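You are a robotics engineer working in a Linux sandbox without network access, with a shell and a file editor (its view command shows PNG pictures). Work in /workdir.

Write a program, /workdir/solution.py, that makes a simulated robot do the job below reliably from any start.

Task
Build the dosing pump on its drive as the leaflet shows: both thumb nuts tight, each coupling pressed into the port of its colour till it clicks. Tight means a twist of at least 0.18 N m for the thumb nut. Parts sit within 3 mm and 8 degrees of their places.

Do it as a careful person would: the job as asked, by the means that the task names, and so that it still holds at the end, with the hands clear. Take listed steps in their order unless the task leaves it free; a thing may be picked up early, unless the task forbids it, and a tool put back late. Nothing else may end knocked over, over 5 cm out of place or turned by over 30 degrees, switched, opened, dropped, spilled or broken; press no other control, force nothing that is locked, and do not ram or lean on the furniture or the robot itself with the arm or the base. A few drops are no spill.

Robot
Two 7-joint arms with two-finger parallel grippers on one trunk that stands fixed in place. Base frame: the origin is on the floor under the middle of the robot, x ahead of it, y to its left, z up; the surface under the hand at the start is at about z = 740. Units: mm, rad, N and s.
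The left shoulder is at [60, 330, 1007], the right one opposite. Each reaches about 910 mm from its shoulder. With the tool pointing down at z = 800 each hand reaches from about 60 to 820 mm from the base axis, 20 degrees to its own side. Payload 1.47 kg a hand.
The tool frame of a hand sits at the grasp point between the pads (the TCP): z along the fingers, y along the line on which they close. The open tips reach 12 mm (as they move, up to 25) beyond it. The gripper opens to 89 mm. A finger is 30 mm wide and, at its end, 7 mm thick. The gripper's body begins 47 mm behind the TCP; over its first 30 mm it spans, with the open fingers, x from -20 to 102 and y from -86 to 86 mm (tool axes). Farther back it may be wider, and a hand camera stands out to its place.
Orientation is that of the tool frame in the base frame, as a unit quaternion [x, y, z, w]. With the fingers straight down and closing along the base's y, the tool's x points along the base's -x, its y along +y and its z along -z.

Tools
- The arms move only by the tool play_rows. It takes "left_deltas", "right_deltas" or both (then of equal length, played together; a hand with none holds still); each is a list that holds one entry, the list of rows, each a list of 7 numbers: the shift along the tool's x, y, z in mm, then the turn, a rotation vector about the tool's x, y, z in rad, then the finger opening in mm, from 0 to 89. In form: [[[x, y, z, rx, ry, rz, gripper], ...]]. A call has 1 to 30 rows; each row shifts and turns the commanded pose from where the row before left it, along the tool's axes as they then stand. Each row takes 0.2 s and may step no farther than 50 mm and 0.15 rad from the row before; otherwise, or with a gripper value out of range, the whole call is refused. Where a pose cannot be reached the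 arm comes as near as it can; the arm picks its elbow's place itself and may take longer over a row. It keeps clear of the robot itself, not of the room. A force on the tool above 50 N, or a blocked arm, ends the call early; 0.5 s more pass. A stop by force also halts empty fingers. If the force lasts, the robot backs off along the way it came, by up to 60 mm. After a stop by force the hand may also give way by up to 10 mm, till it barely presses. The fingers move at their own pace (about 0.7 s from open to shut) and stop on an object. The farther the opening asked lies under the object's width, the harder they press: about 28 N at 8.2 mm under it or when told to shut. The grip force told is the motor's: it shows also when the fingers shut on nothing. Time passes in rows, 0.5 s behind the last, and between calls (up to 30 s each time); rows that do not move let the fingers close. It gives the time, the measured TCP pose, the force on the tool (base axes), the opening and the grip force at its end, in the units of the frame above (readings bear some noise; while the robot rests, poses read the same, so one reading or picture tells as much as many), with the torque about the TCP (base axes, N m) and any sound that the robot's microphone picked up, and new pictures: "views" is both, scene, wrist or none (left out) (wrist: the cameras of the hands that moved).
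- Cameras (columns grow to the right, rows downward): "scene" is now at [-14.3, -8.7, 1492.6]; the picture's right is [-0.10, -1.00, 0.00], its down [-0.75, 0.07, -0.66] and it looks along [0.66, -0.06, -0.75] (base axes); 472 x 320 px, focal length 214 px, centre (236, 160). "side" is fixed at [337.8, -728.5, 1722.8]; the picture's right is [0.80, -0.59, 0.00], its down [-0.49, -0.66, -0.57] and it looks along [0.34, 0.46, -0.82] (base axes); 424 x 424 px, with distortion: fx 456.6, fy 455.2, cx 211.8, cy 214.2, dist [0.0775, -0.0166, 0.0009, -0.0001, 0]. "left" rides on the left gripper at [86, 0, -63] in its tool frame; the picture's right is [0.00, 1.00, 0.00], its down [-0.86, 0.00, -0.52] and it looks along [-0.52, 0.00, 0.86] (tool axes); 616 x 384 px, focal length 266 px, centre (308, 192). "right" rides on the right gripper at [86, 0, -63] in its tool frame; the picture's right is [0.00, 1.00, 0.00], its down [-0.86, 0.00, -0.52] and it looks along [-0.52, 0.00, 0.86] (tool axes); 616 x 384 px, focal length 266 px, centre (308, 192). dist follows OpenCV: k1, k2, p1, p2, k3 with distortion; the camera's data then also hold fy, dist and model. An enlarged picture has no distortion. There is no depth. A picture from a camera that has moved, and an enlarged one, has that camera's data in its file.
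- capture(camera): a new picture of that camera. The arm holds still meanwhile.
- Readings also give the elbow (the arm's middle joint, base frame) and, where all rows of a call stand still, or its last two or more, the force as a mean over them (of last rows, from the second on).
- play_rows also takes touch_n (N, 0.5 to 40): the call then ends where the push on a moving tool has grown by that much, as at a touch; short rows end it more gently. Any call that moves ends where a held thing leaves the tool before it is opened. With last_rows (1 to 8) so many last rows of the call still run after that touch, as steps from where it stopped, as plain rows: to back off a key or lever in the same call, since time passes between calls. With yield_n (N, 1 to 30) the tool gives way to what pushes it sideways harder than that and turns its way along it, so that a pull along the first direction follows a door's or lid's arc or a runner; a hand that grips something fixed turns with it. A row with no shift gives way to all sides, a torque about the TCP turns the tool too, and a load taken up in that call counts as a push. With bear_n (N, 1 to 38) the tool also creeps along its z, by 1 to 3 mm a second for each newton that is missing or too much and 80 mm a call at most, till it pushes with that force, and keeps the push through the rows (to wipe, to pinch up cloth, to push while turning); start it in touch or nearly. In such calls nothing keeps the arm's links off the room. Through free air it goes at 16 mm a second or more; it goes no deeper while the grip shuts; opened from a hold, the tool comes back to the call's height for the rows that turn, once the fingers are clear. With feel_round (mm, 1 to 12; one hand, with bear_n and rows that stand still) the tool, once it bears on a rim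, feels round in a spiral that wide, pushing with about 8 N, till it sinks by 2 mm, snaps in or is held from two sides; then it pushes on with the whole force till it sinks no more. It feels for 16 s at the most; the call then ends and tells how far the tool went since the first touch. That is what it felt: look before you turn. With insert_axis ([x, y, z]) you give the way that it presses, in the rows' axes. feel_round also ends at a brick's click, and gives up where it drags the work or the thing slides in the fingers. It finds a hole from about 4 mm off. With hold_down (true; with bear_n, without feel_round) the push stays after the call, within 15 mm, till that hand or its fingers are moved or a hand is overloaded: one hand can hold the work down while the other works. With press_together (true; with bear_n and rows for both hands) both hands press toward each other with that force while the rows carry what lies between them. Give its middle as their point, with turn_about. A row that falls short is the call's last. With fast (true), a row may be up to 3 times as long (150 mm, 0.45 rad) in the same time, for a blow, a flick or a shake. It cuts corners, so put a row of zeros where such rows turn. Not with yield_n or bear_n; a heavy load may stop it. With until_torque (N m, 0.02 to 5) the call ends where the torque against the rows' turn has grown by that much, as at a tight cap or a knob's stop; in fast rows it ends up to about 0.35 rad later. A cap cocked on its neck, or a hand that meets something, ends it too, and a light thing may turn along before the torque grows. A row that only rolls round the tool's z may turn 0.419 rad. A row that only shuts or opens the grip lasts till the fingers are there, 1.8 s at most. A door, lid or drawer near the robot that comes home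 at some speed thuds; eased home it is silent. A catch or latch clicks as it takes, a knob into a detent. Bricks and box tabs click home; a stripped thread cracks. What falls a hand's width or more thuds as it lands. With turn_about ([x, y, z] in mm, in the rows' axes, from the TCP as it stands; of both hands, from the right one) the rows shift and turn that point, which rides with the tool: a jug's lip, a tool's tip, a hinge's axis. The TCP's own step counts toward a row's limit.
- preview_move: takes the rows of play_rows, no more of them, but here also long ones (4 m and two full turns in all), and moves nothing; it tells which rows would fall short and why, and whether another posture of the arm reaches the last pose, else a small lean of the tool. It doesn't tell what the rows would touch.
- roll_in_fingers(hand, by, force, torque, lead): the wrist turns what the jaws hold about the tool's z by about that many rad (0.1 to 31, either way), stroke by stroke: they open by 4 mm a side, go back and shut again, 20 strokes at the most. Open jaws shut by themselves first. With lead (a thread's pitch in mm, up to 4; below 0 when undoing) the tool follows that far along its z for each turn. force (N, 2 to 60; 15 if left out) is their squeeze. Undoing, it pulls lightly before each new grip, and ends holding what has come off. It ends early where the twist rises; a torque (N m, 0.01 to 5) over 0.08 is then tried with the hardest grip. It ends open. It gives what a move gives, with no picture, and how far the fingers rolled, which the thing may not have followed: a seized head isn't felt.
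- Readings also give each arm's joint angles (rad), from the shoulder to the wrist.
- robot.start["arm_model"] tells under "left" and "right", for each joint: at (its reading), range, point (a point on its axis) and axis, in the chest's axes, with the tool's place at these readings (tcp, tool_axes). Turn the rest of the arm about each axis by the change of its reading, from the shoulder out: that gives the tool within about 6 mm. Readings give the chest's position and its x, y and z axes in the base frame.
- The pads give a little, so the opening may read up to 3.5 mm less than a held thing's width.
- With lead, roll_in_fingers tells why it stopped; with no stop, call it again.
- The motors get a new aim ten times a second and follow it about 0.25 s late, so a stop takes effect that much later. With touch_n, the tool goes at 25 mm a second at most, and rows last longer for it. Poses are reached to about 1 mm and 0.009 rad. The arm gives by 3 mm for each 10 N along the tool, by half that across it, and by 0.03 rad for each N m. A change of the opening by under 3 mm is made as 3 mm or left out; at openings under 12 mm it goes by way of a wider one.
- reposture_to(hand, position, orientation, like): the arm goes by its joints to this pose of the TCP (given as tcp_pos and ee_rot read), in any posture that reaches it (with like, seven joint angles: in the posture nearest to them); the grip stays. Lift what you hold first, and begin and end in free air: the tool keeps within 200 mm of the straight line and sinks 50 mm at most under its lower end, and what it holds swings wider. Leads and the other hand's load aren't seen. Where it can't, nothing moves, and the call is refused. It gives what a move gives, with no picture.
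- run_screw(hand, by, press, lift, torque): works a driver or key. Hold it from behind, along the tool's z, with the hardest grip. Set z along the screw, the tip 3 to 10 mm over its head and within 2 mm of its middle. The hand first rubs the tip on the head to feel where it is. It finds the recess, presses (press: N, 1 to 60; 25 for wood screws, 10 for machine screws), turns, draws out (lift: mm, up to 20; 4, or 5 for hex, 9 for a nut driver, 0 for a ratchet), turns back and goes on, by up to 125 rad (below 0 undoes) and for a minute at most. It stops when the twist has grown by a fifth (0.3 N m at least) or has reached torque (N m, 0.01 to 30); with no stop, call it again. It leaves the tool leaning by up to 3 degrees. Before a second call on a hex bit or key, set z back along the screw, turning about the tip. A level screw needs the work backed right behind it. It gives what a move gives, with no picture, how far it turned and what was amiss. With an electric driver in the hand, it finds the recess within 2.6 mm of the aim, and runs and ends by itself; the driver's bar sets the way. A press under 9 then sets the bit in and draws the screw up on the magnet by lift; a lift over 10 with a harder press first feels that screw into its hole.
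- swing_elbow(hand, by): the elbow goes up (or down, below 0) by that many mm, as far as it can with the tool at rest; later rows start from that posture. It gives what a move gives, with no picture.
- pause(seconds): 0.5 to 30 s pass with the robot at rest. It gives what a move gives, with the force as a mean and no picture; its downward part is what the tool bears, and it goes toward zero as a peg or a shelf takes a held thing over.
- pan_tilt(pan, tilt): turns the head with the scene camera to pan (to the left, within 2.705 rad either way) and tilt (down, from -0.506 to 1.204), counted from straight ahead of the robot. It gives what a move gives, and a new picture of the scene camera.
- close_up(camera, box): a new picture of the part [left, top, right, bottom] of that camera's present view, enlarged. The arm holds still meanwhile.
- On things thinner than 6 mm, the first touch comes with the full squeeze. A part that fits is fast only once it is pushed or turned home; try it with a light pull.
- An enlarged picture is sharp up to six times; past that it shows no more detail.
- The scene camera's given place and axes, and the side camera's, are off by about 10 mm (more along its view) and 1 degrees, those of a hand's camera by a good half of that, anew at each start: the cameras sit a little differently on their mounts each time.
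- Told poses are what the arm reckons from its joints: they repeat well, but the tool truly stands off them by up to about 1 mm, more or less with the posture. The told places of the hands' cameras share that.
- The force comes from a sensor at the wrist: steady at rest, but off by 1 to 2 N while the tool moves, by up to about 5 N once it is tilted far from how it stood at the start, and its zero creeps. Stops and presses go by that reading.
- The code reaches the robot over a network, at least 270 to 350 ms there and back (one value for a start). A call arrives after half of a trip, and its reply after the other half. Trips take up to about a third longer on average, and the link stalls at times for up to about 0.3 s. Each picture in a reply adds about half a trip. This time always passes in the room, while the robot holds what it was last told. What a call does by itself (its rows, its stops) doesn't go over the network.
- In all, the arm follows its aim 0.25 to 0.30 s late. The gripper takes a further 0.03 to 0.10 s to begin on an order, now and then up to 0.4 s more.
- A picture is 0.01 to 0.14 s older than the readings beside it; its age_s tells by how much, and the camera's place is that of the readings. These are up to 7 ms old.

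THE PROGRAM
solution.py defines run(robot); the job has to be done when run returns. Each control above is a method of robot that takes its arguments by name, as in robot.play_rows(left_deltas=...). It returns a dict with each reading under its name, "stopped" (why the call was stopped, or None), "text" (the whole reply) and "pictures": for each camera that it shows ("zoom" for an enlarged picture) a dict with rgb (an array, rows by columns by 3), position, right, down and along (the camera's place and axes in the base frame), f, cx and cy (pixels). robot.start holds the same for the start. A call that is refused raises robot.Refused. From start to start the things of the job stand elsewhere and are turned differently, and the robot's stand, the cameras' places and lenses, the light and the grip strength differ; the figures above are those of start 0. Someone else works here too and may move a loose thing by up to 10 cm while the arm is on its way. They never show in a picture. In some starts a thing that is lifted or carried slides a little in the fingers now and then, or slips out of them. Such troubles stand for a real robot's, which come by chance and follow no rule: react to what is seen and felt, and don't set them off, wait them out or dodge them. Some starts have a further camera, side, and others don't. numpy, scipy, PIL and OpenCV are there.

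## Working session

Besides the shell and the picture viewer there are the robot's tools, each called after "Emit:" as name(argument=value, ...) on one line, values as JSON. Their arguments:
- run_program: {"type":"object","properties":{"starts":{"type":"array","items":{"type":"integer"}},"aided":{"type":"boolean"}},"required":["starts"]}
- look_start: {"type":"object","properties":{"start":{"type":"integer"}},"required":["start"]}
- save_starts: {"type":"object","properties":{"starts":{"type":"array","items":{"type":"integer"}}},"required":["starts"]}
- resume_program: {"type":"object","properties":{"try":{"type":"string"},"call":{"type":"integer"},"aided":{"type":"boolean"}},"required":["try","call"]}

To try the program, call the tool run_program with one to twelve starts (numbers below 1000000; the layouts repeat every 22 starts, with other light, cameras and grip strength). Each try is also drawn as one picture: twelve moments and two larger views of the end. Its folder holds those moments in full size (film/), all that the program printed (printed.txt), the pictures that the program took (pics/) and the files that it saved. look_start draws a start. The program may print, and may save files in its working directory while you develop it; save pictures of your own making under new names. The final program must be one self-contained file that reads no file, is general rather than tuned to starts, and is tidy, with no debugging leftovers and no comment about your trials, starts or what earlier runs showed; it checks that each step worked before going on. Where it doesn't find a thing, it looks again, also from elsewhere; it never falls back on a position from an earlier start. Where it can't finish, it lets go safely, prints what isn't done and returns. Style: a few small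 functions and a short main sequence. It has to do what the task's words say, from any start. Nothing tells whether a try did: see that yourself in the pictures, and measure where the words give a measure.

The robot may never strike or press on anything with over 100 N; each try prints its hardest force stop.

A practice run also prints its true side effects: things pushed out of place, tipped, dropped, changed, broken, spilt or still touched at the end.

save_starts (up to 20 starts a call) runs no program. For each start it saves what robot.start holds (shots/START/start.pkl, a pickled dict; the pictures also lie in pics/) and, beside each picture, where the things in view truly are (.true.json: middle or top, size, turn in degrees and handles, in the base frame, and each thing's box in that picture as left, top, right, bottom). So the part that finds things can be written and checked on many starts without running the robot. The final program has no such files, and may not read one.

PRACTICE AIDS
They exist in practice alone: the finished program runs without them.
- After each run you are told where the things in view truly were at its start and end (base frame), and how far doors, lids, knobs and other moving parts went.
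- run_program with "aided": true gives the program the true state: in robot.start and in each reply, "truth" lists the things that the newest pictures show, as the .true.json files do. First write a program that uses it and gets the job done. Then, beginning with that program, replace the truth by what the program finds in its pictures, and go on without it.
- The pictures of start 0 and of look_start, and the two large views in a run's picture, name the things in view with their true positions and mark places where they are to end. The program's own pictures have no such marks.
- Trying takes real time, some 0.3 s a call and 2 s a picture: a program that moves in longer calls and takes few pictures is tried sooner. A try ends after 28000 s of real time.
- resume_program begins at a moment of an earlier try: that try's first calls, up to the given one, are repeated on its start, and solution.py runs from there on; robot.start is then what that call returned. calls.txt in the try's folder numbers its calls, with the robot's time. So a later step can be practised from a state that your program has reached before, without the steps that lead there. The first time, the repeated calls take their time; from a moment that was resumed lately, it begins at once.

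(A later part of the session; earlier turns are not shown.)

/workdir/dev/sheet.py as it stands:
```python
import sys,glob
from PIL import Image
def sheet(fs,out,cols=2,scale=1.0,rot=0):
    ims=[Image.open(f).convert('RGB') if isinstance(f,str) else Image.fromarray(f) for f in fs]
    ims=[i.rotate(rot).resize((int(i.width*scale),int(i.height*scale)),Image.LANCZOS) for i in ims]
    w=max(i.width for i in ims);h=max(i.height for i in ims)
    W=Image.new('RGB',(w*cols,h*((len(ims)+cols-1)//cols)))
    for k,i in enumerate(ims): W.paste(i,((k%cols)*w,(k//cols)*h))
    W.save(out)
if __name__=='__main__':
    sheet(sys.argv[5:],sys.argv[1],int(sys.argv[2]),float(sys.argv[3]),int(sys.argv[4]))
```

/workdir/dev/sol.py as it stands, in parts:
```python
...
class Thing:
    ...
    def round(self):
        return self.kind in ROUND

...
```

Emit:
run_program(starts=[78,79,80,81,82,83,84,85,86,87,88])

```text
start 78: the program ran to its end; ended at 1083 s after 347 calls; force stops 0; side effects: none; picture: runs/074_start78/film.png
truly, at the start (base frame, mm): pump rotor middle [389.0, 97.0, 753.0], turned -24.0 degrees; pump roller middle [437.0, -169.0, 748.0], turned 54.0 degrees; pump roller middle [619.0, -27.0, 748.0], turned 91.0 degrees; pump roller middle [702.0, -137.0, 748.0], turned -168.0 degrees; pump roller middle [448.0, -212.0, 748.0], turned 162.0 degrees; rotor plate middle [717.0, -191.0, 750.0], turned -84.0 degrees; pump housing middle [444.0, -390.0, 753.0], turned 49.0 degrees; tube cassette middle [651.0, -643.0, 752.0], turned -135.0 degrees; pump cover middle [721.0, -429.0, 750.0], turned -85.0 degrees; thumb nut middle [725.0, 194.0, 749.0], turned 34.0 degrees; thumb nut middle [751.0, -86.0, 749.0], turned 43.0 degrees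; inlet coupling middle [690.0, 265.0, 748.0], turned 148.0 degrees; outlet coupling middle [618.0, 124.0, 748.0], turned 147.0 degrees
truly, at the end (base frame, mm): pump rotor middle [610.0, -210.0, 808.0], turned -2.0 degrees; pump roller middle [593.0, -226.0, 807.0], turned 82.0 degrees; pump roller middle [627.0, -195.0, 807.0], turned 109.0 degrees; pump roller middle [625.0, -226.0, 807.0], turned 116.0 degrees; rotor plate middle [610.0, -209.0, 826.0], turned -92.0 degrees; pump housing middle [615.0, -210.0, 808.0], turned -90.0 degrees; tube cassette middle [595.0, -211.0, 807.0], turned -90.0 degrees; pump cover middle [615.0, -210.0, 832.0], turned -90.0 degrees; thumb nut middle [610.0, -268.0, 835.0], turned 51.0 degrees; thumb nut middle [610.0, -152.0, 835.0], turned 32.0 degrees; inlet coupling middle [551.0, -181.0, 829.0], turned -165.0 degrees; outlet coupling middle [551.0, -241.0, 828.0], turned -180.0 degrees

start 79: the program ran to its end; ended at 1312 s after 410 calls; force stops 0; side effects: none; picture: runs/074_start79/film.png
truly, at the start (base frame, mm): pump rotor middle [398.0, -88.0, 753.0], turned -9.0 degrees; pump roller middle [509.0, 208.0, 748.0], turned 136.0 degrees; pump roller middle [546.0, -122.0, 748.0], turned 12.0 degrees; pump roller middle [625.0, 5.0, 748.0], turned -104.0 degrees; pump roller middle [780.0, 173.0, 748.0], turned -68.0 degrees; rotor plate middle [709.0, -6.0, 750.0], turned -109.0 degrees; pump housing middle [512.0, -291.0, 753.0], turned -31.0 degrees; tube cassette middle [744.0, -577.0, 752.0], turned -146.0 degrees; pump cover middle [739.0, -340.0, 750.0], turned 118.0 degrees; thumb nut middle [518.0, 118.0, 749.0], turned 103.0 degrees; thumb nut middle [740.0, 270.0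, 749.0], turned 156.0 degrees; inlet coupling middle [787.0, 74.0, 748.0], turned 3.0 degrees; outlet coupling middle [651.0, 181.0, 748.0], turned 16.0 degrees
truly, at the end (base frame, mm): pump rotor middle [660.0, -160.0, 808.0], turned 1.0 degrees; pump roller middle [677.0, -176.0, 807.0], turned 153.0 degrees; pump roller middle [644.0, -144.0, 807.0], turned -47.0 degrees; pump roller middle [676.0, -144.0, 807.0], turned -88.0 degrees; pump roller middle [645.0, -177.0, 807.0], turned -69.0 degrees; rotor plate middle [661.0, -160.0, 826.0], turned -89.0 degrees; pump housing middle [666.0, -161.0, 808.0], turned -90.0 degrees; tube cassette middle [647.0, -160.0, 807.0], turned -90.0 degrees; pump cover middle [666.0, -161.0, 832.0], turned -90.0 degrees; thumb nut middle [660.0, -102.0, 835.0], turned 77.0 degrees; thumb nut middle [660.0, -218.0, 835.0], turned 66.0 degrees; inlet coupling middle [603.0, -130.0, 829.0], turned 114.0 degrees; outlet coupling middle [603.0, -190.0, 828.0], turned -165.0 degrees
roller, try 1: the roller slipped out of the fingers

start 80: the program ran to its end; ended at 1176 s after 364 calls; force stops 0; side effects: none; picture: runs/074_start80/film.png
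truly, at the start (base frame, mm): pump rotor middle [827.0, 289.0, 753.0], turned -117.0 degrees; pump roller middle [462.0, -65.0, 748.0], turned -101.0 degrees; pump roller middle [699.0, 55.0, 748.0], turned 102.0 degrees; pump roller middle [741.0, -151.0, 748.0], turned -148.0 degrees; pump roller middle [643.0, 93.0, 748.0], turned -46.0 degrees; rotor plate middle [636.0, 200.0, 750.0], turned -38.0 degrees; pump housing middle [395.0, -184.0, 753.0], turned 18.0 degrees; tube cassette middle [523.0, -560.0, 752.0], turned 125.0 degrees; pump cover middle [677.0, -372.0, 750.0], turned 133.0 degrees; thumb nut middle [624.0, 48.0, 749.0], turned 29.0 degrees; thumb nut middle [542.0, 38.0, 749.0], turned 67.0 degrees; inlet coupling middle [745.0, 113.0, 748.0], turned -110.0 degrees; outlet coupling middle [534.0, 124.0, 748.0], turned -89.0 degrees; coupling holder middle [714.0, 155.0, 751.0], turned -94.0 degrees
truly, at the end (base frame, mm): pump rotor middle [610.0, -109.0, 808.0], turned 179.0 degrees; pump roller middle [627.0, -93.0, 807.0], turned -102.0 degrees; pump roller middle [626.0, -126.0, 807.0], turned 85.0 degrees; pump roller middle [594.0, -125.0, 807.0], turned 153.0 degrees; pump roller middle [594.0, -93.0, 807.0], turned -62.0 degrees; rotor plate middle [610.0, -109.0, 826.0], turned -90.0 degrees; pump housing middle [616.0, -109.0, 808.0], turned -90.0 degrees; tube cassette middle [596.0, -110.0, 807.0], turned -89.0 degrees; pump cover middle [616.0, -109.0, 832.0], turned -90.0 degrees; thumb nut middle [610.0, -168.0, 835.0], turned 24.0 degrees; thumb nut middle [610.0, -52.0, 835.0], turned 65.0 degrees; inlet coupling middle [552.0, -80.0, 828.0], turned -93.0 degrees; outlet coupling middle [553.0, -140.0, 828.0], turned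 150.0 degrees

start 81: the program ran to its end; ended at 1123 s after 347 calls; force stops 1, the hardest at 50 N; side effects: none; picture: runs/074_start81/film.png
truly, at the start (base frame, mm): pump rotor middle [438.0, 160.0, 753.0], turned 32.0 degrees; pump roller middle [769.0, -91.0, 748.0], turned -82.0 degrees; pump roller middle [671.0, 265.0, 748.0], turned 49.0 degrees; pump roller middle [862.0, 178.0, 748.0], turned 45.0 degrees; pump roller middle [677.0, 150.0, 748.0], turned -160.0 degrees; rotor plate middle [644.0, 88.0, 750.0], turned -72.0 degrees; pump housing middle [542.0, -256.0, 753.0], turned 142.0 degrees; tube cassette middle [747.0, -558.0, 752.0], turned -80.0 degrees; pump cover middle [726.0, -365.0, 750.0], turned -85.0 degrees; thumb nut middle [584.0, 85.0, 749.0], turned -107.0 degrees; thumb nut middle [582.0, 149.0, 749.0], turned -12.0 degrees; inlet coupling middle [734.0, 64.0, 748.0], turned -142.0 degrees; outlet coupling middle [724.0, 235.0, 748.0], turned 108.0 degrees
truly, at the end (base frame, mm): pump rotor middle [660.0, -110.0, 808.0], turned 2.0 degrees; pump roller middle [675.0, -94.0, 807.0], turned -61.0 degrees; pump roller middle [644.0, -127.0, 807.0], turned -8.0 degrees; pump roller middle [677.0, -126.0, 807.0], turned 15.0 degrees; pump roller middle [643.0, -95.0, 807.0], turned -170.0 degrees; rotor plate middle [660.0, -111.0, 826.0], turned -87.0 degrees; pump housing middle [665.0, -110.0, 808.0], turned -90.0 degrees; tube cassette middle [645.0, -111.0, 807.0], turned -90.0 degrees; pump cover middle [665.0, -110.0, 832.0], turned -90.0 degrees; thumb nut middle [660.0, -52.0, 835.0], turned -119.0 degrees; thumb nut middle [660.0, -168.0, 835.0], turned -34.0 degrees; inlet coupling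 middle [601.0, -81.0, 829.0], turned -150.0 degrees; outlet coupling middle [601.0, -141.0, 829.0], turned -165.0 degrees

start 82: the program ran to its end; ended at 1122 s after 346 calls; force stops 0; side effects: none; picture: runs/074_start82/film.png
truly, at the start (base frame, mm): pump rotor middle [613.0, 118.0, 753.0], turned 152.0 degrees; pump roller middle [634.0, 224.0, 748.0], turned 117.0 degrees; pump roller middle [477.0, 207.0, 748.0], turned 87.0 degrees; pump roller middle [745.0, -86.0, 748.0], turned -87.0 degrees; pump roller middle [640.0, 17.0, 748.0], turned -123.0 degrees; rotor plate middle [823.0, 181.0, 750.0], turned 59.0 degrees; pump housing middle [421.0, -253.0, 753.0], turned 23.0 degrees; tube cassette middle [570.0, -531.0, 752.0], turned 156.0 degrees; pump cover middle [680.0, -287.0, 750.0], turned -161.0 degrees; thumb nut middle [636.0, 380.0, 749.0], turned -146.0 degrees; thumb nut middle [417.0, 51.0, 749.0], turned -71.0 degrees; inlet coupling middle [712.0, 300.0, 748.0], turned -4.0 degrees; outlet coupling middle [589.0, 371.0, 748.0], turned 99.0 degrees
truly, at the end (base frame, mm): pump rotor middle [610.0, -110.0, 808.0], turned -179.0 degrees; pump roller middle [595.0, -127.0, 807.0], turned 43.0 degrees; pump roller middle [594.0, -94.0, 807.0], turned 14.0 degrees; pump roller middle [626.0, -126.0, 807.0], turned -178.0 degrees; pump roller middle [627.0, -94.0, 807.0], turned -137.0 degrees; rotor plate middle [610.0, -111.0, 826.0], turned 1.0 degrees; pump housing middle [615.0, -111.0, 808.0], turned -90.0 degrees; tube cassette middle [596.0, -111.0, 807.0], turned -90.0 degrees; pump cover middle [616.0, -111.0, 832.0], turned -90.0 degrees; thumb nut middle [610.0, -168.0, 835.0], turned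 -159.0 degrees; thumb nut middle [610.0, -52.0, 835.0], turned -104.0 degrees; inlet coupling middle [552.0, -81.0, 828.0], turned -164.0 degrees; outlet coupling middle [552.0, -141.0, 828.0], turned -162.0 degrees; coupling holder middle [720.0, 170.0, 751.0], turned -90.0 degrees

start 83: the program ran to its end; ended at 1392 s after 475 calls; force stops 0; side effects: none; picture: runs/074_start83/film.png
truly, at the start (base frame, mm): pump rotor middle [652.0, 37.0, 753.0], turned -124.0 degrees; pump roller middle [677.0, 275.0, 748.0], turned -153.0 degrees; pump roller middle [775.0, 249.0, 748.0], turned -95.0 degrees; pump roller middle [502.0, -55.0, 748.0], turned 127.0 degrees; rotor plate middle [546.0, 228.0, 750.0], turned -148.0 degrees; pump housing middle [474.0, -320.0, 753.0], turned 3.0 degrees; tube cassette middle [753.0, -488.0, 752.0], turned -178.0 degrees; pump cover middle [721.0, -308.0, 750.0], turned 118.0 degrees; thumb nut middle [579.0, 115.0, 749.0], turned 62.0 degrees; thumb nut middle [610.0, 219.0, 749.0], turned -99.0 degrees; inlet coupling middle [760.0, 48.0, 748.0], turned 43.0 degrees; outlet coupling middle [728.0, 336.0, 748.0], turned 133.0 degrees; coupling holder middle [720.0, 170.0, 751.0], turned -90.0 degrees
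truly, at the end (base frame, mm): pump rotor middle [610.0, -109.0, 808.0], turned -90.0 degrees; pump roller middle [593.0, -93.0, 807.0], turned -168.0 degrees; pump roller middle [594.0, -126.0, 807.0], turned 145.0 degrees; pump roller middle [626.0, -125.0, 807.0], turned -73.0 degrees; rotor plate middle [610.0, -110.0, 826.0], turned -89.0 degrees; pump housing middle [616.0, -109.0, 808.0], turned -90.0 degrees; tube cassette middle [597.0, -110.0, 807.0], turned -89.0 degrees; pump cover middle [616.0, -110.0, 832.0], turned -90.0 degrees; thumb nut middle [610.0, -52.0, 835.0], turned 62.0 degrees; thumb nut middle [610.0, -168.0, 835.0], turned 176.0 degrees; inlet coupling middle [552.0, -81.0, 828.0], turned -34.0 degrees; outlet coupling middle [553.0, -140.0, 828.0], turned -165.0 degrees; coupling holder middle [720.0, 170.0, 751.0], turned -90.0 degrees
roller, try 1: the roller is not where it was
inlet coupling, try 1: the inlet coupling does not sit in its place
inlet coupling, try 2: the inlet coupling does not sit in its place

start 84: the program ran to its end; ended at 1135 s after 360 calls; force stops 0; side effects: none; picture: runs/074_start84/film.png
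truly, at the start (base frame, mm): pump rotor middle [716.0, 26.0, 753.0], turned 149.0 degrees; pump roller middle [757.0, 408.0, 748.0], turned 101.0 degrees; pump roller middle [490.0, 192.0, 748.0], turned 24.0 degrees; pump roller middle [771.0, 217.0, 748.0], turned -26.0 degrees; pump roller middle [520.0, 431.0, 748.0], turned 30.0 degrees; rotor plate middle [489.0, 357.0, 750.0], turned -69.0 degrees; pump housing middle [497.0, -196.0, 753.0], turned -109.0 degrees; tube cassette middle [578.0, -405.0, 752.0], turned 20.0 degrees; pump cover middle [724.0, -185.0, 750.0], turned -92.0 degrees; thumb nut middle [462.0, 97.0, 749.0], turned -77.0 degrees; thumb nut middle [569.0, 219.0, 749.0], turned 66.0 degrees; inlet coupling middle [724.0, 112.0, 748.0], turned -114.0 degrees; outlet coupling middle [527.0, 87.0, 748.0], turned -8.0 degrees
truly, at the end (base frame, mm): pump rotor middle [610.0, -10.0, 808.0], turned 91.0 degrees; pump roller middle [594.0, -26.0, 807.0], turned -20.0 degrees; pump roller middle [626.0, 6.0, 807.0], turned 24.0 degrees; pump roller middle [626.0, -26.0, 807.0], turned -25.0 degrees; pump roller middle [594.0, 6.0, 807.0], turned -29.0 degrees; rotor plate middle [610.0, -9.0, 826.0], turned -179.0 degrees; pump housing middle [615.0, -9.0, 808.0], turned -90.0 degrees; tube cassette middle [595.0, -10.0, 807.0], turned -89.0 degrees; pump cover middle [615.0, -9.0, 832.0], turned -90.0 degrees; thumb nut middle [610.0, -68.0, 835.0], turned -93.0 degrees; thumb nut middle [610.0, 48.0, 835.0], turned 55.0 degrees; inlet coupling middle [551.0, 20.0, 828.0], turned -147.0 degrees; outlet coupling middle [551.0, -40.0, 828.0], turned 139.0 degrees; coupling holder middle [720.0, 270.0, 751.0], turned -90.0 degrees

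start 85: the program ran to its end; ended at 1127 s after 354 calls; force stops 0; side effects: none; picture: runs/074_start85/film.png
truly, at the start (base frame, mm): pump rotor middle [437.0, -51.0, 753.0], turned -103.0 degrees; pump roller middle [703.0, -41.0, 748.0], turned 121.0 degrees; pump roller middle [396.0, 246.0, 748.0], turned -11.0 degrees; pump roller middle [544.0, 208.0, 748.0], turned 142.0 degrees; pump roller middle [790.0, -31.0, 748.0], turned 0.0 degrees; rotor plate middle [580.0, 71.0, 750.0], turned 161.0 degrees; pump housing middle [510.0, -298.0, 753.0], turned -157.0 degrees; tube cassette middle [689.0, -539.0, 752.0], turned -66.0 degrees; pump cover middle [696.0, -343.0, 750.0], turned -105.0 degrees; thumb nut middle [836.0, 210.0, 749.0], turned -117.0 degrees; thumb nut middle [736.0, 290.0, 749.0], turned 176.0 degrees; inlet coupling middle [757.0, 214.0, 748.0], turned -72.0 degrees; outlet coupling middle [661.0, 109.0, 748.0], turned 0.0 degrees; coupling holder middle [720.0, 170.0, 751.0], turned -90.0 degrees
truly, at the end (base frame, mm): pump rotor middle [610.0, -110.0, 808.0], turned -92.0 degrees; pump roller middle [593.0, -126.0, 807.0], turned -15.0 degrees; pump roller middle [626.0, -94.0, 807.0], turned -32.0 degrees; pump roller middle [594.0, -93.0, 807.0], turned 134.0 degrees; pump roller middle [625.0, -126.0, 807.0], turned -62.0 degrees; rotor plate middle [610.0, -110.0, 826.0], turned 178.0 degrees; pump housing middle [615.0, -109.0, 808.0], turned -90.0 degrees; tube cassette middle [596.0, -109.0, 807.0], turned -90.0 degrees; pump cover middle [615.0, -110.0, 832.0], turned -90.0 degrees; thumb nut middle [610.0, -168.0, 835.0], turned -147.0 degrees; thumb nut middle [610.0, -52.0, 835.0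], turned 151.0 degrees; inlet coupling middle [552.0, -80.0, 828.0], turned -91.0 degrees; outlet coupling middle [552.0, -140.0, 828.0], turned -167.0 degrees; coupling holder middle [720.0, 170.0, 751.0], turned -90.0 degrees

start 86: the program ran to its end; ended at 1371 s after 443 calls; force stops 0; side effects: none; picture: runs/074_start86/film.png
truly, at the start (base frame, mm): pump rotor middle [538.0, 89.0, 753.0], turned 68.0 degrees; pump roller middle [400.0, 135.0, 748.0], turned 91.0 degrees; pump roller middle [762.0, 77.0, 748.0], turned 104.0 degrees; pump roller middle [535.0, 209.0, 748.0], turned 24.0 degrees; rotor plate middle [684.0, 52.0, 750.0], turned 151.0 degrees; pump housing middle [388.0, -230.0, 753.0], turned 125.0 degrees; tube cassette middle [524.0, -453.0, 752.0], turned 174.0 degrees; pump cover middle [668.0, -281.0, 750.0], turned 87.0 degrees; thumb nut middle [662.0, 322.0, 749.0], turned -155.0 degrees; thumb nut middle [604.0, 226.0, 749.0], turned -19.0 degrees; inlet coupling middle [771.0, 227.0, 748.0], turned 137.0 degrees; outlet coupling middle [804.0, 181.0, 748.0], turned 26.0 degrees; coupling holder middle [720.0, 170.0, 751.0], turned -90.0 degrees
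truly, at the end (base frame, mm): pump rotor middle [610.0, -110.0, 808.0], turned 88.0 degrees; pump roller middle [627.0, -94.0, 807.0], turned 57.0 degrees; pump roller middle [594.0, -126.0, 807.0], turned -5.0 degrees; pump roller middle [595.0, -93.0, 807.0], turned -39.0 degrees; rotor plate middle [610.0, -110.0, 826.0], turned 89.0 degrees; pump housing middle [615.0, -110.0, 808.0], turned -90.0 degrees; tube cassette middle [596.0, -110.0, 807.0], turned -89.0 degrees; pump cover middle [615.0, -110.0, 832.0], turned -90.0 degrees; thumb nut middle [610.0, -52.0, 835.0], turned 155.0 degrees; thumb nut middle [610.0, -168.0, 835.0], turned -138.0 degrees; inlet coupling middle [552.0, -81.0, 829.0], turned -116.0 degrees; outlet coupling middle [552.0, -141.0, 828.0], turned -175.0 degrees; coupling holder middle [720.0, 170.0, 751.0], turned -90.0 degrees
roller, try 1: the roller slipped out of the fingers
plate, try 1: the plate slipped out of the fingers

start 87: the program ran to its end; ended at 1290 s after 434 calls; force stops 1, the hardest at 50 N; side effects: none; picture: runs/074_start87/film.png
truly, at the start (base frame, mm): pump rotor middle [689.0, -331.0, 753.0], turned -159.0 degrees; pump roller middle [602.0, 221.0, 748.0], turned -109.0 degrees; pump roller middle [421.0, -47.0, 748.0], turned 35.0 degrees; pump roller middle [715.0, -211.0, 748.0], turned 90.0 degrees; pump roller middle [482.0, 167.0, 748.0], turned -119.0 degrees; rotor plate middle [511.0, -63.0, 750.0], turned -120.0 degrees; pump housing middle [443.0, -363.0, 753.0], turned 109.0 degrees; tube cassette middle [455.0, -609.0, 752.0], turned 82.0 degrees; pump cover middle [691.0, -532.0, 750.0], turned 29.0 degrees; thumb nut middle [789.0, 133.0,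 749.0], turned 55.0 degrees; thumb nut middle [553.0, 39.0, 749.0], turned 161.0 degrees; inlet coupling middle [832.0, 70.0, 748.0], turned 52.0 degrees; outlet coupling middle [684.0, 220.0, 748.0], turned -135.0 degrees
truly, at the end (base frame, mm): pump rotor middle [610.0, -210.0, 808.0], turned -89.0 degrees; pump roller middle [627.0, -225.0, 807.0], turned 161.0 degrees; pump roller middle [595.0, -226.0, 807.0], turned 52.0 degrees; pump roller middle [594.0, -193.0, 807.0], turned 44.0 degrees; pump roller middle [626.0, -194.0, 807.0], turned -137.0 degrees; rotor plate middle [610.0, -210.0, 826.0], turned -179.0 degrees; pump housing middle [616.0, -210.0, 808.0], turned -90.0 degrees; tube cassette middle [597.0, -210.0, 807.0], turned -91.0 degrees; pump cover middle [616.0, -210.0, 832.0], turned -90.0 degrees; thumb nut middle [610.0, -268.0, 835.0], turned 70.0 degrees; thumb nut middle [610.0, -152.0, 835.0], turned 150.0 degrees; inlet coupling middle [553.0, -180.0, 828.0], turned 138.0 degrees; outlet coupling middle [553.0, -240.0, 829.0], turned -179.0 degrees; leaflet middle [901.0, -302.0, 873.0], turned -91.0 degrees
outlet coupling, try 1: the outlet coupling does not sit in its place

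start 88: the program ran to its end; ended at 1362 s after 416 calls; force stops 1, the hardest at 50 N; side effects: none; picture: runs/074_start88/film.png
truly, at the start (base frame, mm): pump rotor middle [767.0, -26.0, 753.0], turned 16.0 degrees; pump roller middle [493.0, -6.0, 748.0], turned -146.0 degrees; pump roller middle [762.0, 278.0, 748.0], turned 8.0 degrees; pump roller middle [684.0, 204.0, 748.0], turned -94.0 degrees; rotor plate middle [647.0, 150.0, 750.0], turned -177.0 degrees; pump housing middle [541.0, -415.0, 753.0], turned 110.0 degrees; tube cassette middle [691.0, -618.0, 752.0], turned 88.0 degrees; pump cover middle [785.0, -372.0, 750.0], turned -88.0 degrees; thumb nut middle [556.0, -85.0, 749.0], turned 77.0 degrees; thumb nut middle [550.0, 7.0, 749.0], turned -37.0 degrees; inlet coupling middle [824.0, 125.0, 748.0], turned -76.0 degrees; outlet coupling middle [564.0, 249.0, 748.0], turned -39.0 degrees
truly, at the end (base frame, mm): pump rotor middle [660.0, -160.0, 808.0], turned -2.0 degrees; pump roller middle [676.0, -145.0, 807.0], turned -148.0 degrees; pump roller middle [644.0, -143.0, 807.0], turned -38.0 degrees; pump roller middle [643.0, -176.0, 807.0], turned -93.0 degrees; pump roller middle [676.0, -176.0, 807.0], turned -168.0 degrees; rotor plate middle [660.0, -160.0, 826.0], turned 178.0 degrees; pump housing middle [665.0, -161.0, 808.0], turned -90.0 degrees; tube cassette middle [645.0, -160.0, 807.0], turned -91.0 degrees; pump cover middle [666.0, -160.0, 832.0], turned -90.0 degrees; thumb nut middle [660.0, -218.0, 835.0], turned 122.0 degrees; thumb nut middle [660.0, -102.0, 835.0], turned -43.0 degrees; inlet coupling middle [602.0, -130.0, 828.0], turned 152.0 degrees; outlet coupling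 middle [601.0, -190.0, 828.0], turned -165.0 degrees
roller, try 1: cannot make out how the roller sits in the fingers
```

```bash
cd /workdir && ls runs/074_start83/pics | grep png | tr '\n' ' ' | cut -c1-1500; echo; sed -n '1,3p;330,334p' runs/074_start83/calls.txt | cut -c1-250
```

```text
000_left.png 000_right.png 000_scene.png 000_side.png 005_zoom.png 007_zoom.png 010_zoom.png 011_left.png 013_left.png 016_left.png 018_left.png 023_zoom.png 026_zoom.png 028_zoom.png 029_right.png 032_right.png 034_right.png 037_right.png 042_zoom.png 043_left.png 048_zoom.png 051_zoom.png 052_left.png 061_zoom.png 062_left.png 069_zoom.png 070_right.png 075_zoom.png 077_zoom.png 078_right.png 084_zoom.png 088_zoom.png 089_right.png 094_zoom.png 095_left.png 100_zoom.png 103_zoom.png 104_left.png 109_zoom.png 113_zoom.png 114_left.png 117_zoom.png 118_left.png 122_zoom.png 126_zoom.png 127_left.png 133_zoom.png 134_left.png 140_zoom.png 141_right.png 147_zoom.png 148_right.png 154_left.png 156_left.png 158_left.png 160_left.png 164_right.png 166_right.png 168_right.png 170_right.png 174_zoom.png 175_right.png 179_zoom.png 182_zoom.png 183_right.png 188_zoom.png 191_zoom.png 192_right.png 197_zoom.png 198_left.png 202_zoom.png 205_zoom.png 206_left.png 212_zoom.png 213_left.png 219_zoom.png 220_right.png 224_zoom.png 226_zoom.png 227_right.png 236_zoom.png 237_right.png 239_zoom.png 240_right.png 245_zoom.png 247_zoom.png 248_right.png 254_zoom.png 255_right.png 257_zoom.png 258_right.png 262_zoom.png 264_zoom.png 266_right.png 271_zoom.png 272_right.png 277_zoom.png 278_left.png 282_zoom.png 284_zoom.png 285_left.png 290_zoom.png 293_zoom.png 294_left.png 305_zoom.png 306_left.png 309_zoom.png 310_left.png 314_zoom.png 316_zoom.png 317_left.png 322_zoom.png 323_left.png 337_

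1 3.1 s reposture_to
2 7.6 s reposture_to
3 9.7 s play_rows
330 1069.2 s play_rows
331 1075.4 s play_rows
332 1078.6 s play_rows
333 1079.6 s reposture_to
334 1080.0 s close_up
```

```bash
cd /workdir && cat > /tmp/orange.py <<'E'
import sys,glob,cv2,numpy as np
sys.path.append('/workdir/dev')
from sheet import sheet
def lab(f):
    im=cv2.imread(f)[...,::-1].copy(); cv2.putText(im,f.split('/')[1][-2:]+' '+f.split('/')[-1][:3],(5,30),0,1,(255,0,255),2); return im
ims=[]
for s in (78,83,86):
    fs=sorted(glob.glob(f'runs/074_start{s}/pics/*_zoom.png')); sc=[]
    for f in fs:
        h=cv2.cvtColor(cv2.imread(f),cv2.COLOR_BGR2HSV)
        m=np.uint8((h[...,0]>4)&(h[...,0]<15)&(h[...,1]>170))
        n,_,st,_=cv2.connectedComponentsWithStats(cv2.morphologyEx(m,cv2.MORPH_OPEN,np.ones((5,5))))
        a=sorted(st[1:,4],reverse=True)+[0]*4
        sc.append(a[3])
    ims+=[lab(fs[i]) for i in sorted(np.argsort(sc)[-4:])]
sheet(ims,'/tmp/s.png',4,0.55)
fs=[f for f in sorted(glob.glob('runs/074_start83/pics/*.png')) if 335<int(f.split('/')[-1][:3])<450 and 'zoom' in f]
print(len(fs)); sheet([lab(f) for f in fs],'/tmp/s2.png',4,0.5)
E
OMP_NUM_THREADS=1 python3 /tmp/orange.py
```

```text
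18
```

View /tmp/s.png

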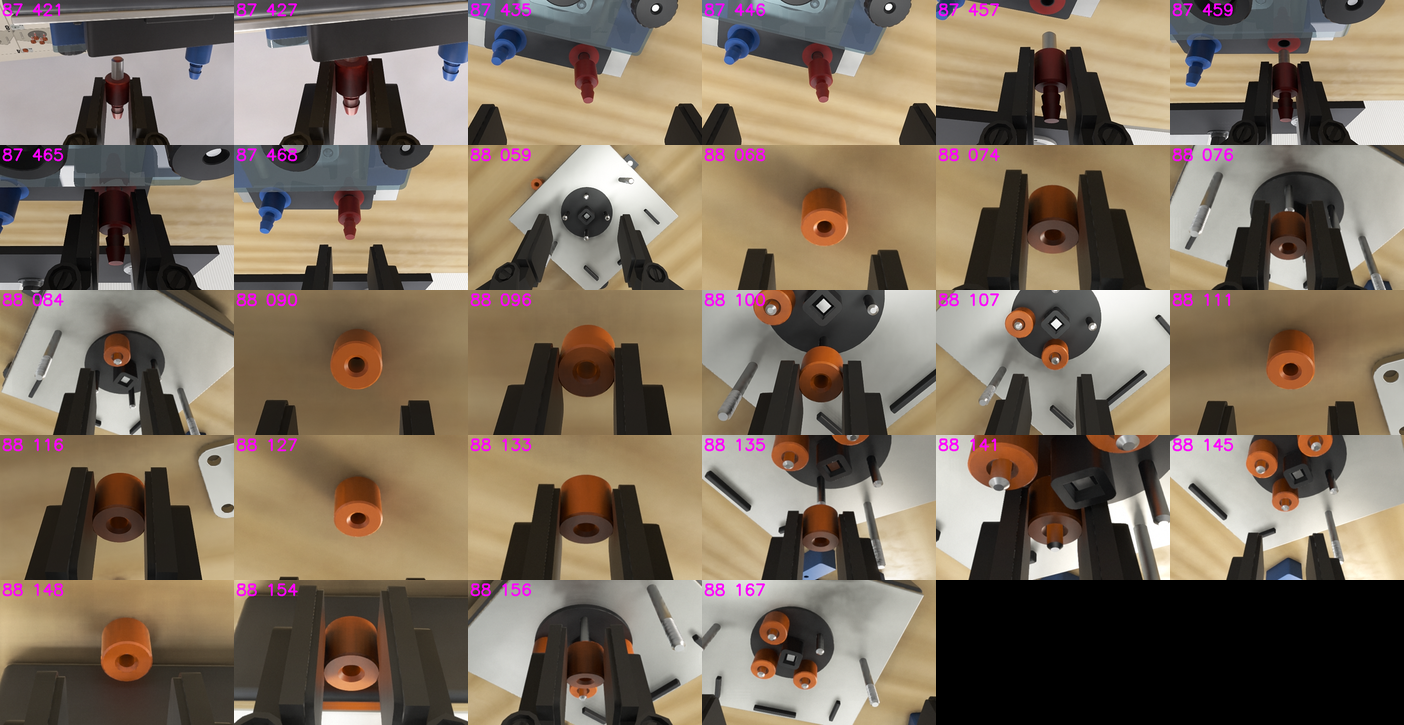

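View /tmp/s2.png

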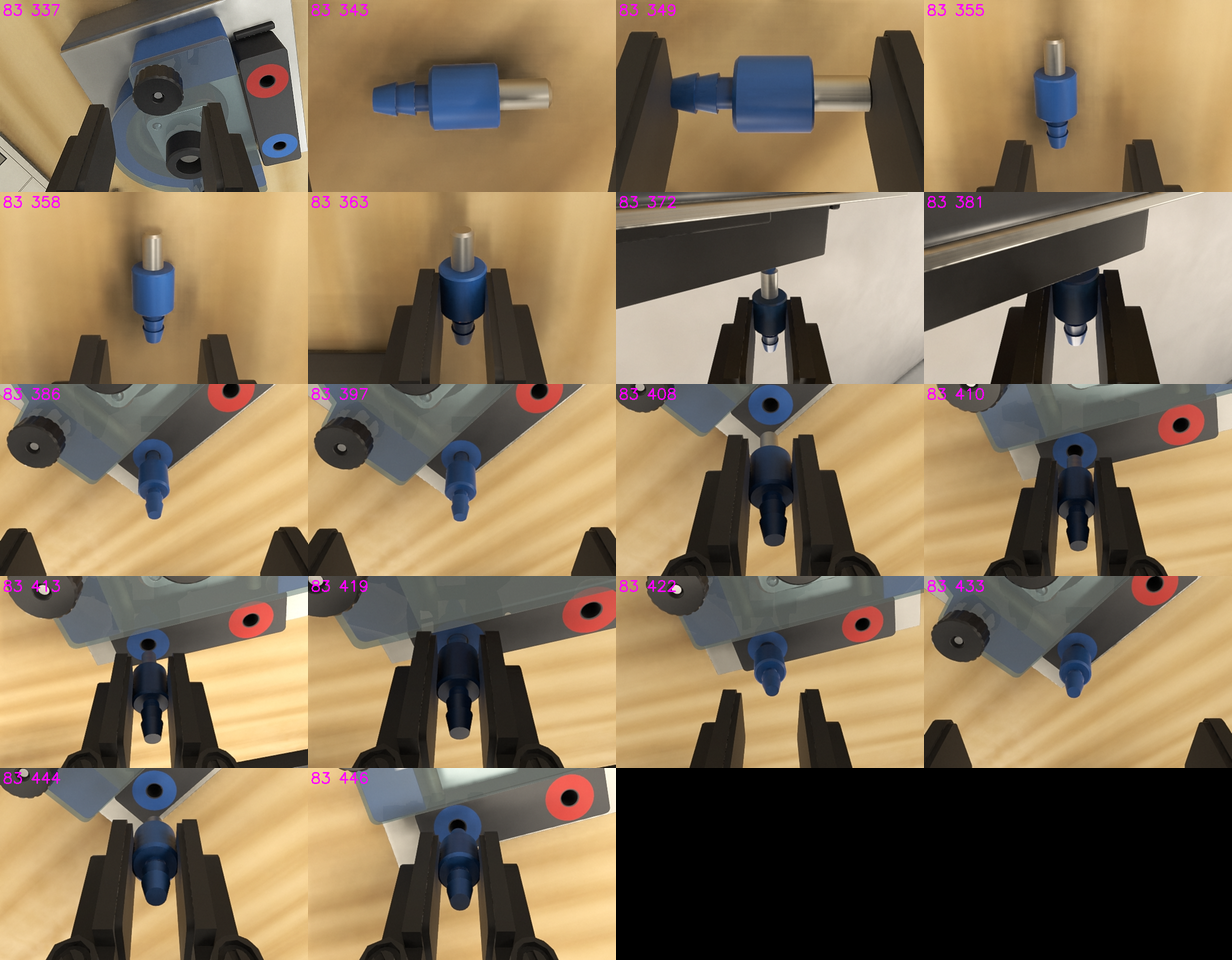

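```bash
cd /workdir && cmp solution.py dev/final_v3.py && cmp solution.py runs/074_start88/solution.py && echo same && cat > /tmp/last.py <<'E'
import sys,glob,cv2
sys.path.append('/workdir/dev')
from sheet import sheet
def lab(f):
    im=cv2.imread(f)[...,::-1].copy(); cv2.putText(im,f.split('/')[1][-2:]+' '+f.split('/')[-1][:3],(5,40),0,1.4,(255,0,255),3); return im
z=lambda s: sorted(glob.glob(f'runs/074_start{s}/pics/*_zoom.png'))
fs=z(87)[-8:]+[f for f in z(88) if 55<int(f.split('/')[-1][:3])<175]
print(len(fs)); sheet([lab(f) for f in fs],'/tmp/s.png',6,0.38)
E
OMP_NUM_THREADS=1 python3 /tmp/last.py
```

```text
same
28
```

View /workdir/runs/074_start88/film.png

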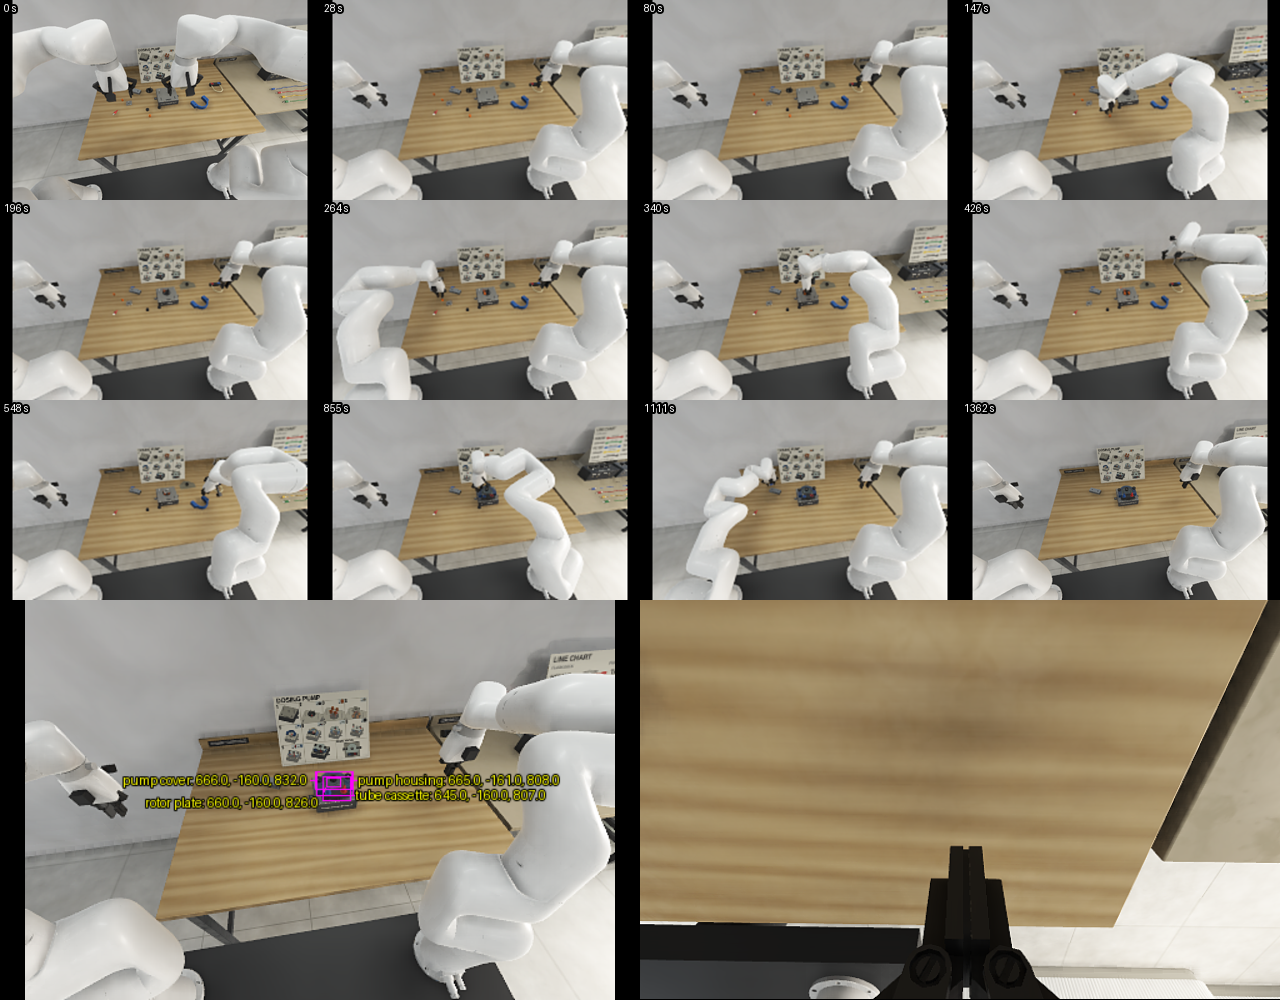

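View /tmp/s.png

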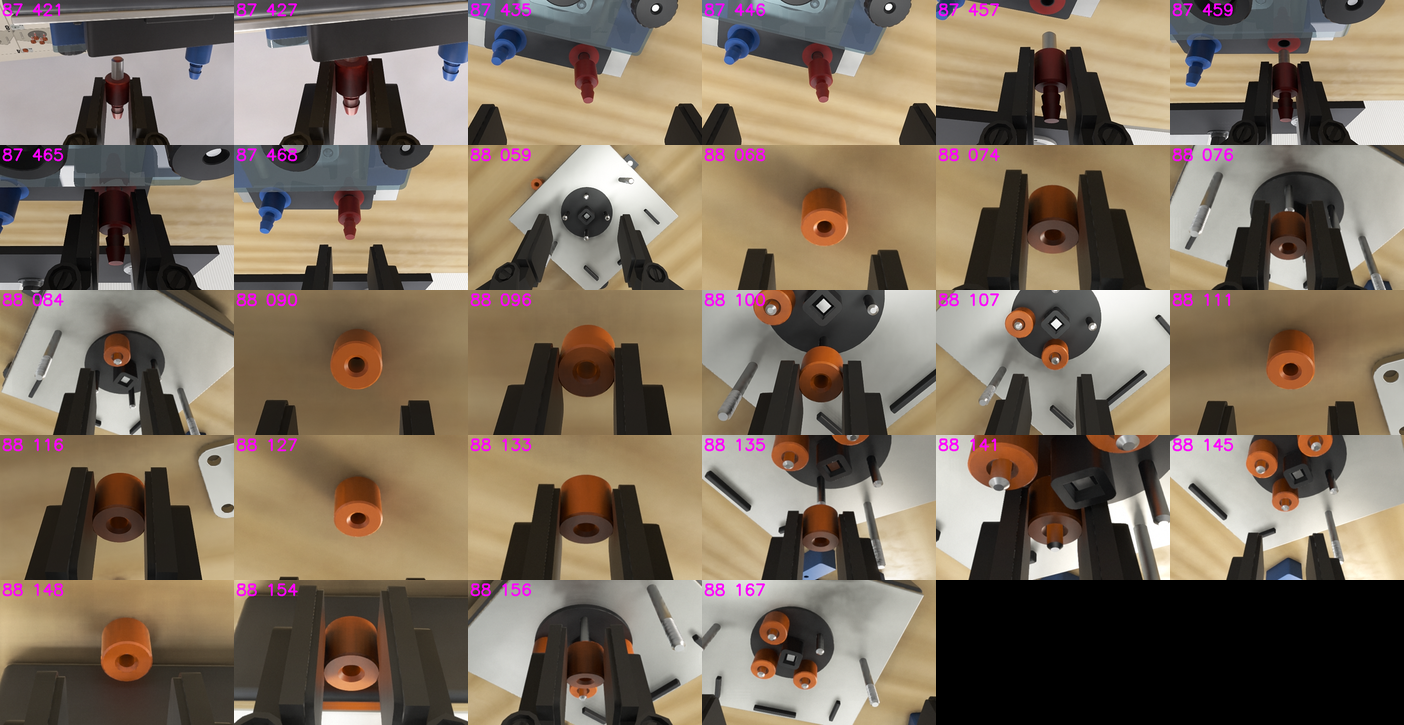

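```bash
cd /workdir && cat > /tmp/felt.py <<'E'
import glob,re,numpy as np
F=[];P=[];Ld=[]
for f in sorted(glob.glob('runs/069_*/dev.txt')+glob.glob('runs/07[012]_*/dev.txt')):
    t=open(f).read()
    F+=[float(x) for x in re.findall(r'felt (\S+) True',t)]
    P+=[float(x) for x in re.findall(r'press (\S+) .*snap',t)]
    Ld+=[float(x) for x in re.findall(r' load (\S+)',t)]
print('felt',len(F),np.percentile(F,[0,10,50,90,100]).round(1),sorted(F)[-6:])
print('at snap',len(P),np.percentile(P,[0,10,50,90,100]).round(1))
print('load',len(Ld),sorted(Ld)[:8])
E
python3 /tmp/felt.py
```

```text
felt 54 [5.1 5.7 6.3 6.9 7.6] [6.91, 7.11, 7.13, 7.23, 7.46, 7.57]
at snap 54 [-0.7 -0.3  0.3  0.9  2.3]
load 898 [0.09, 0.27, 0.33, 0.36, 0.36, 0.36, 0.38, 0.38]
```

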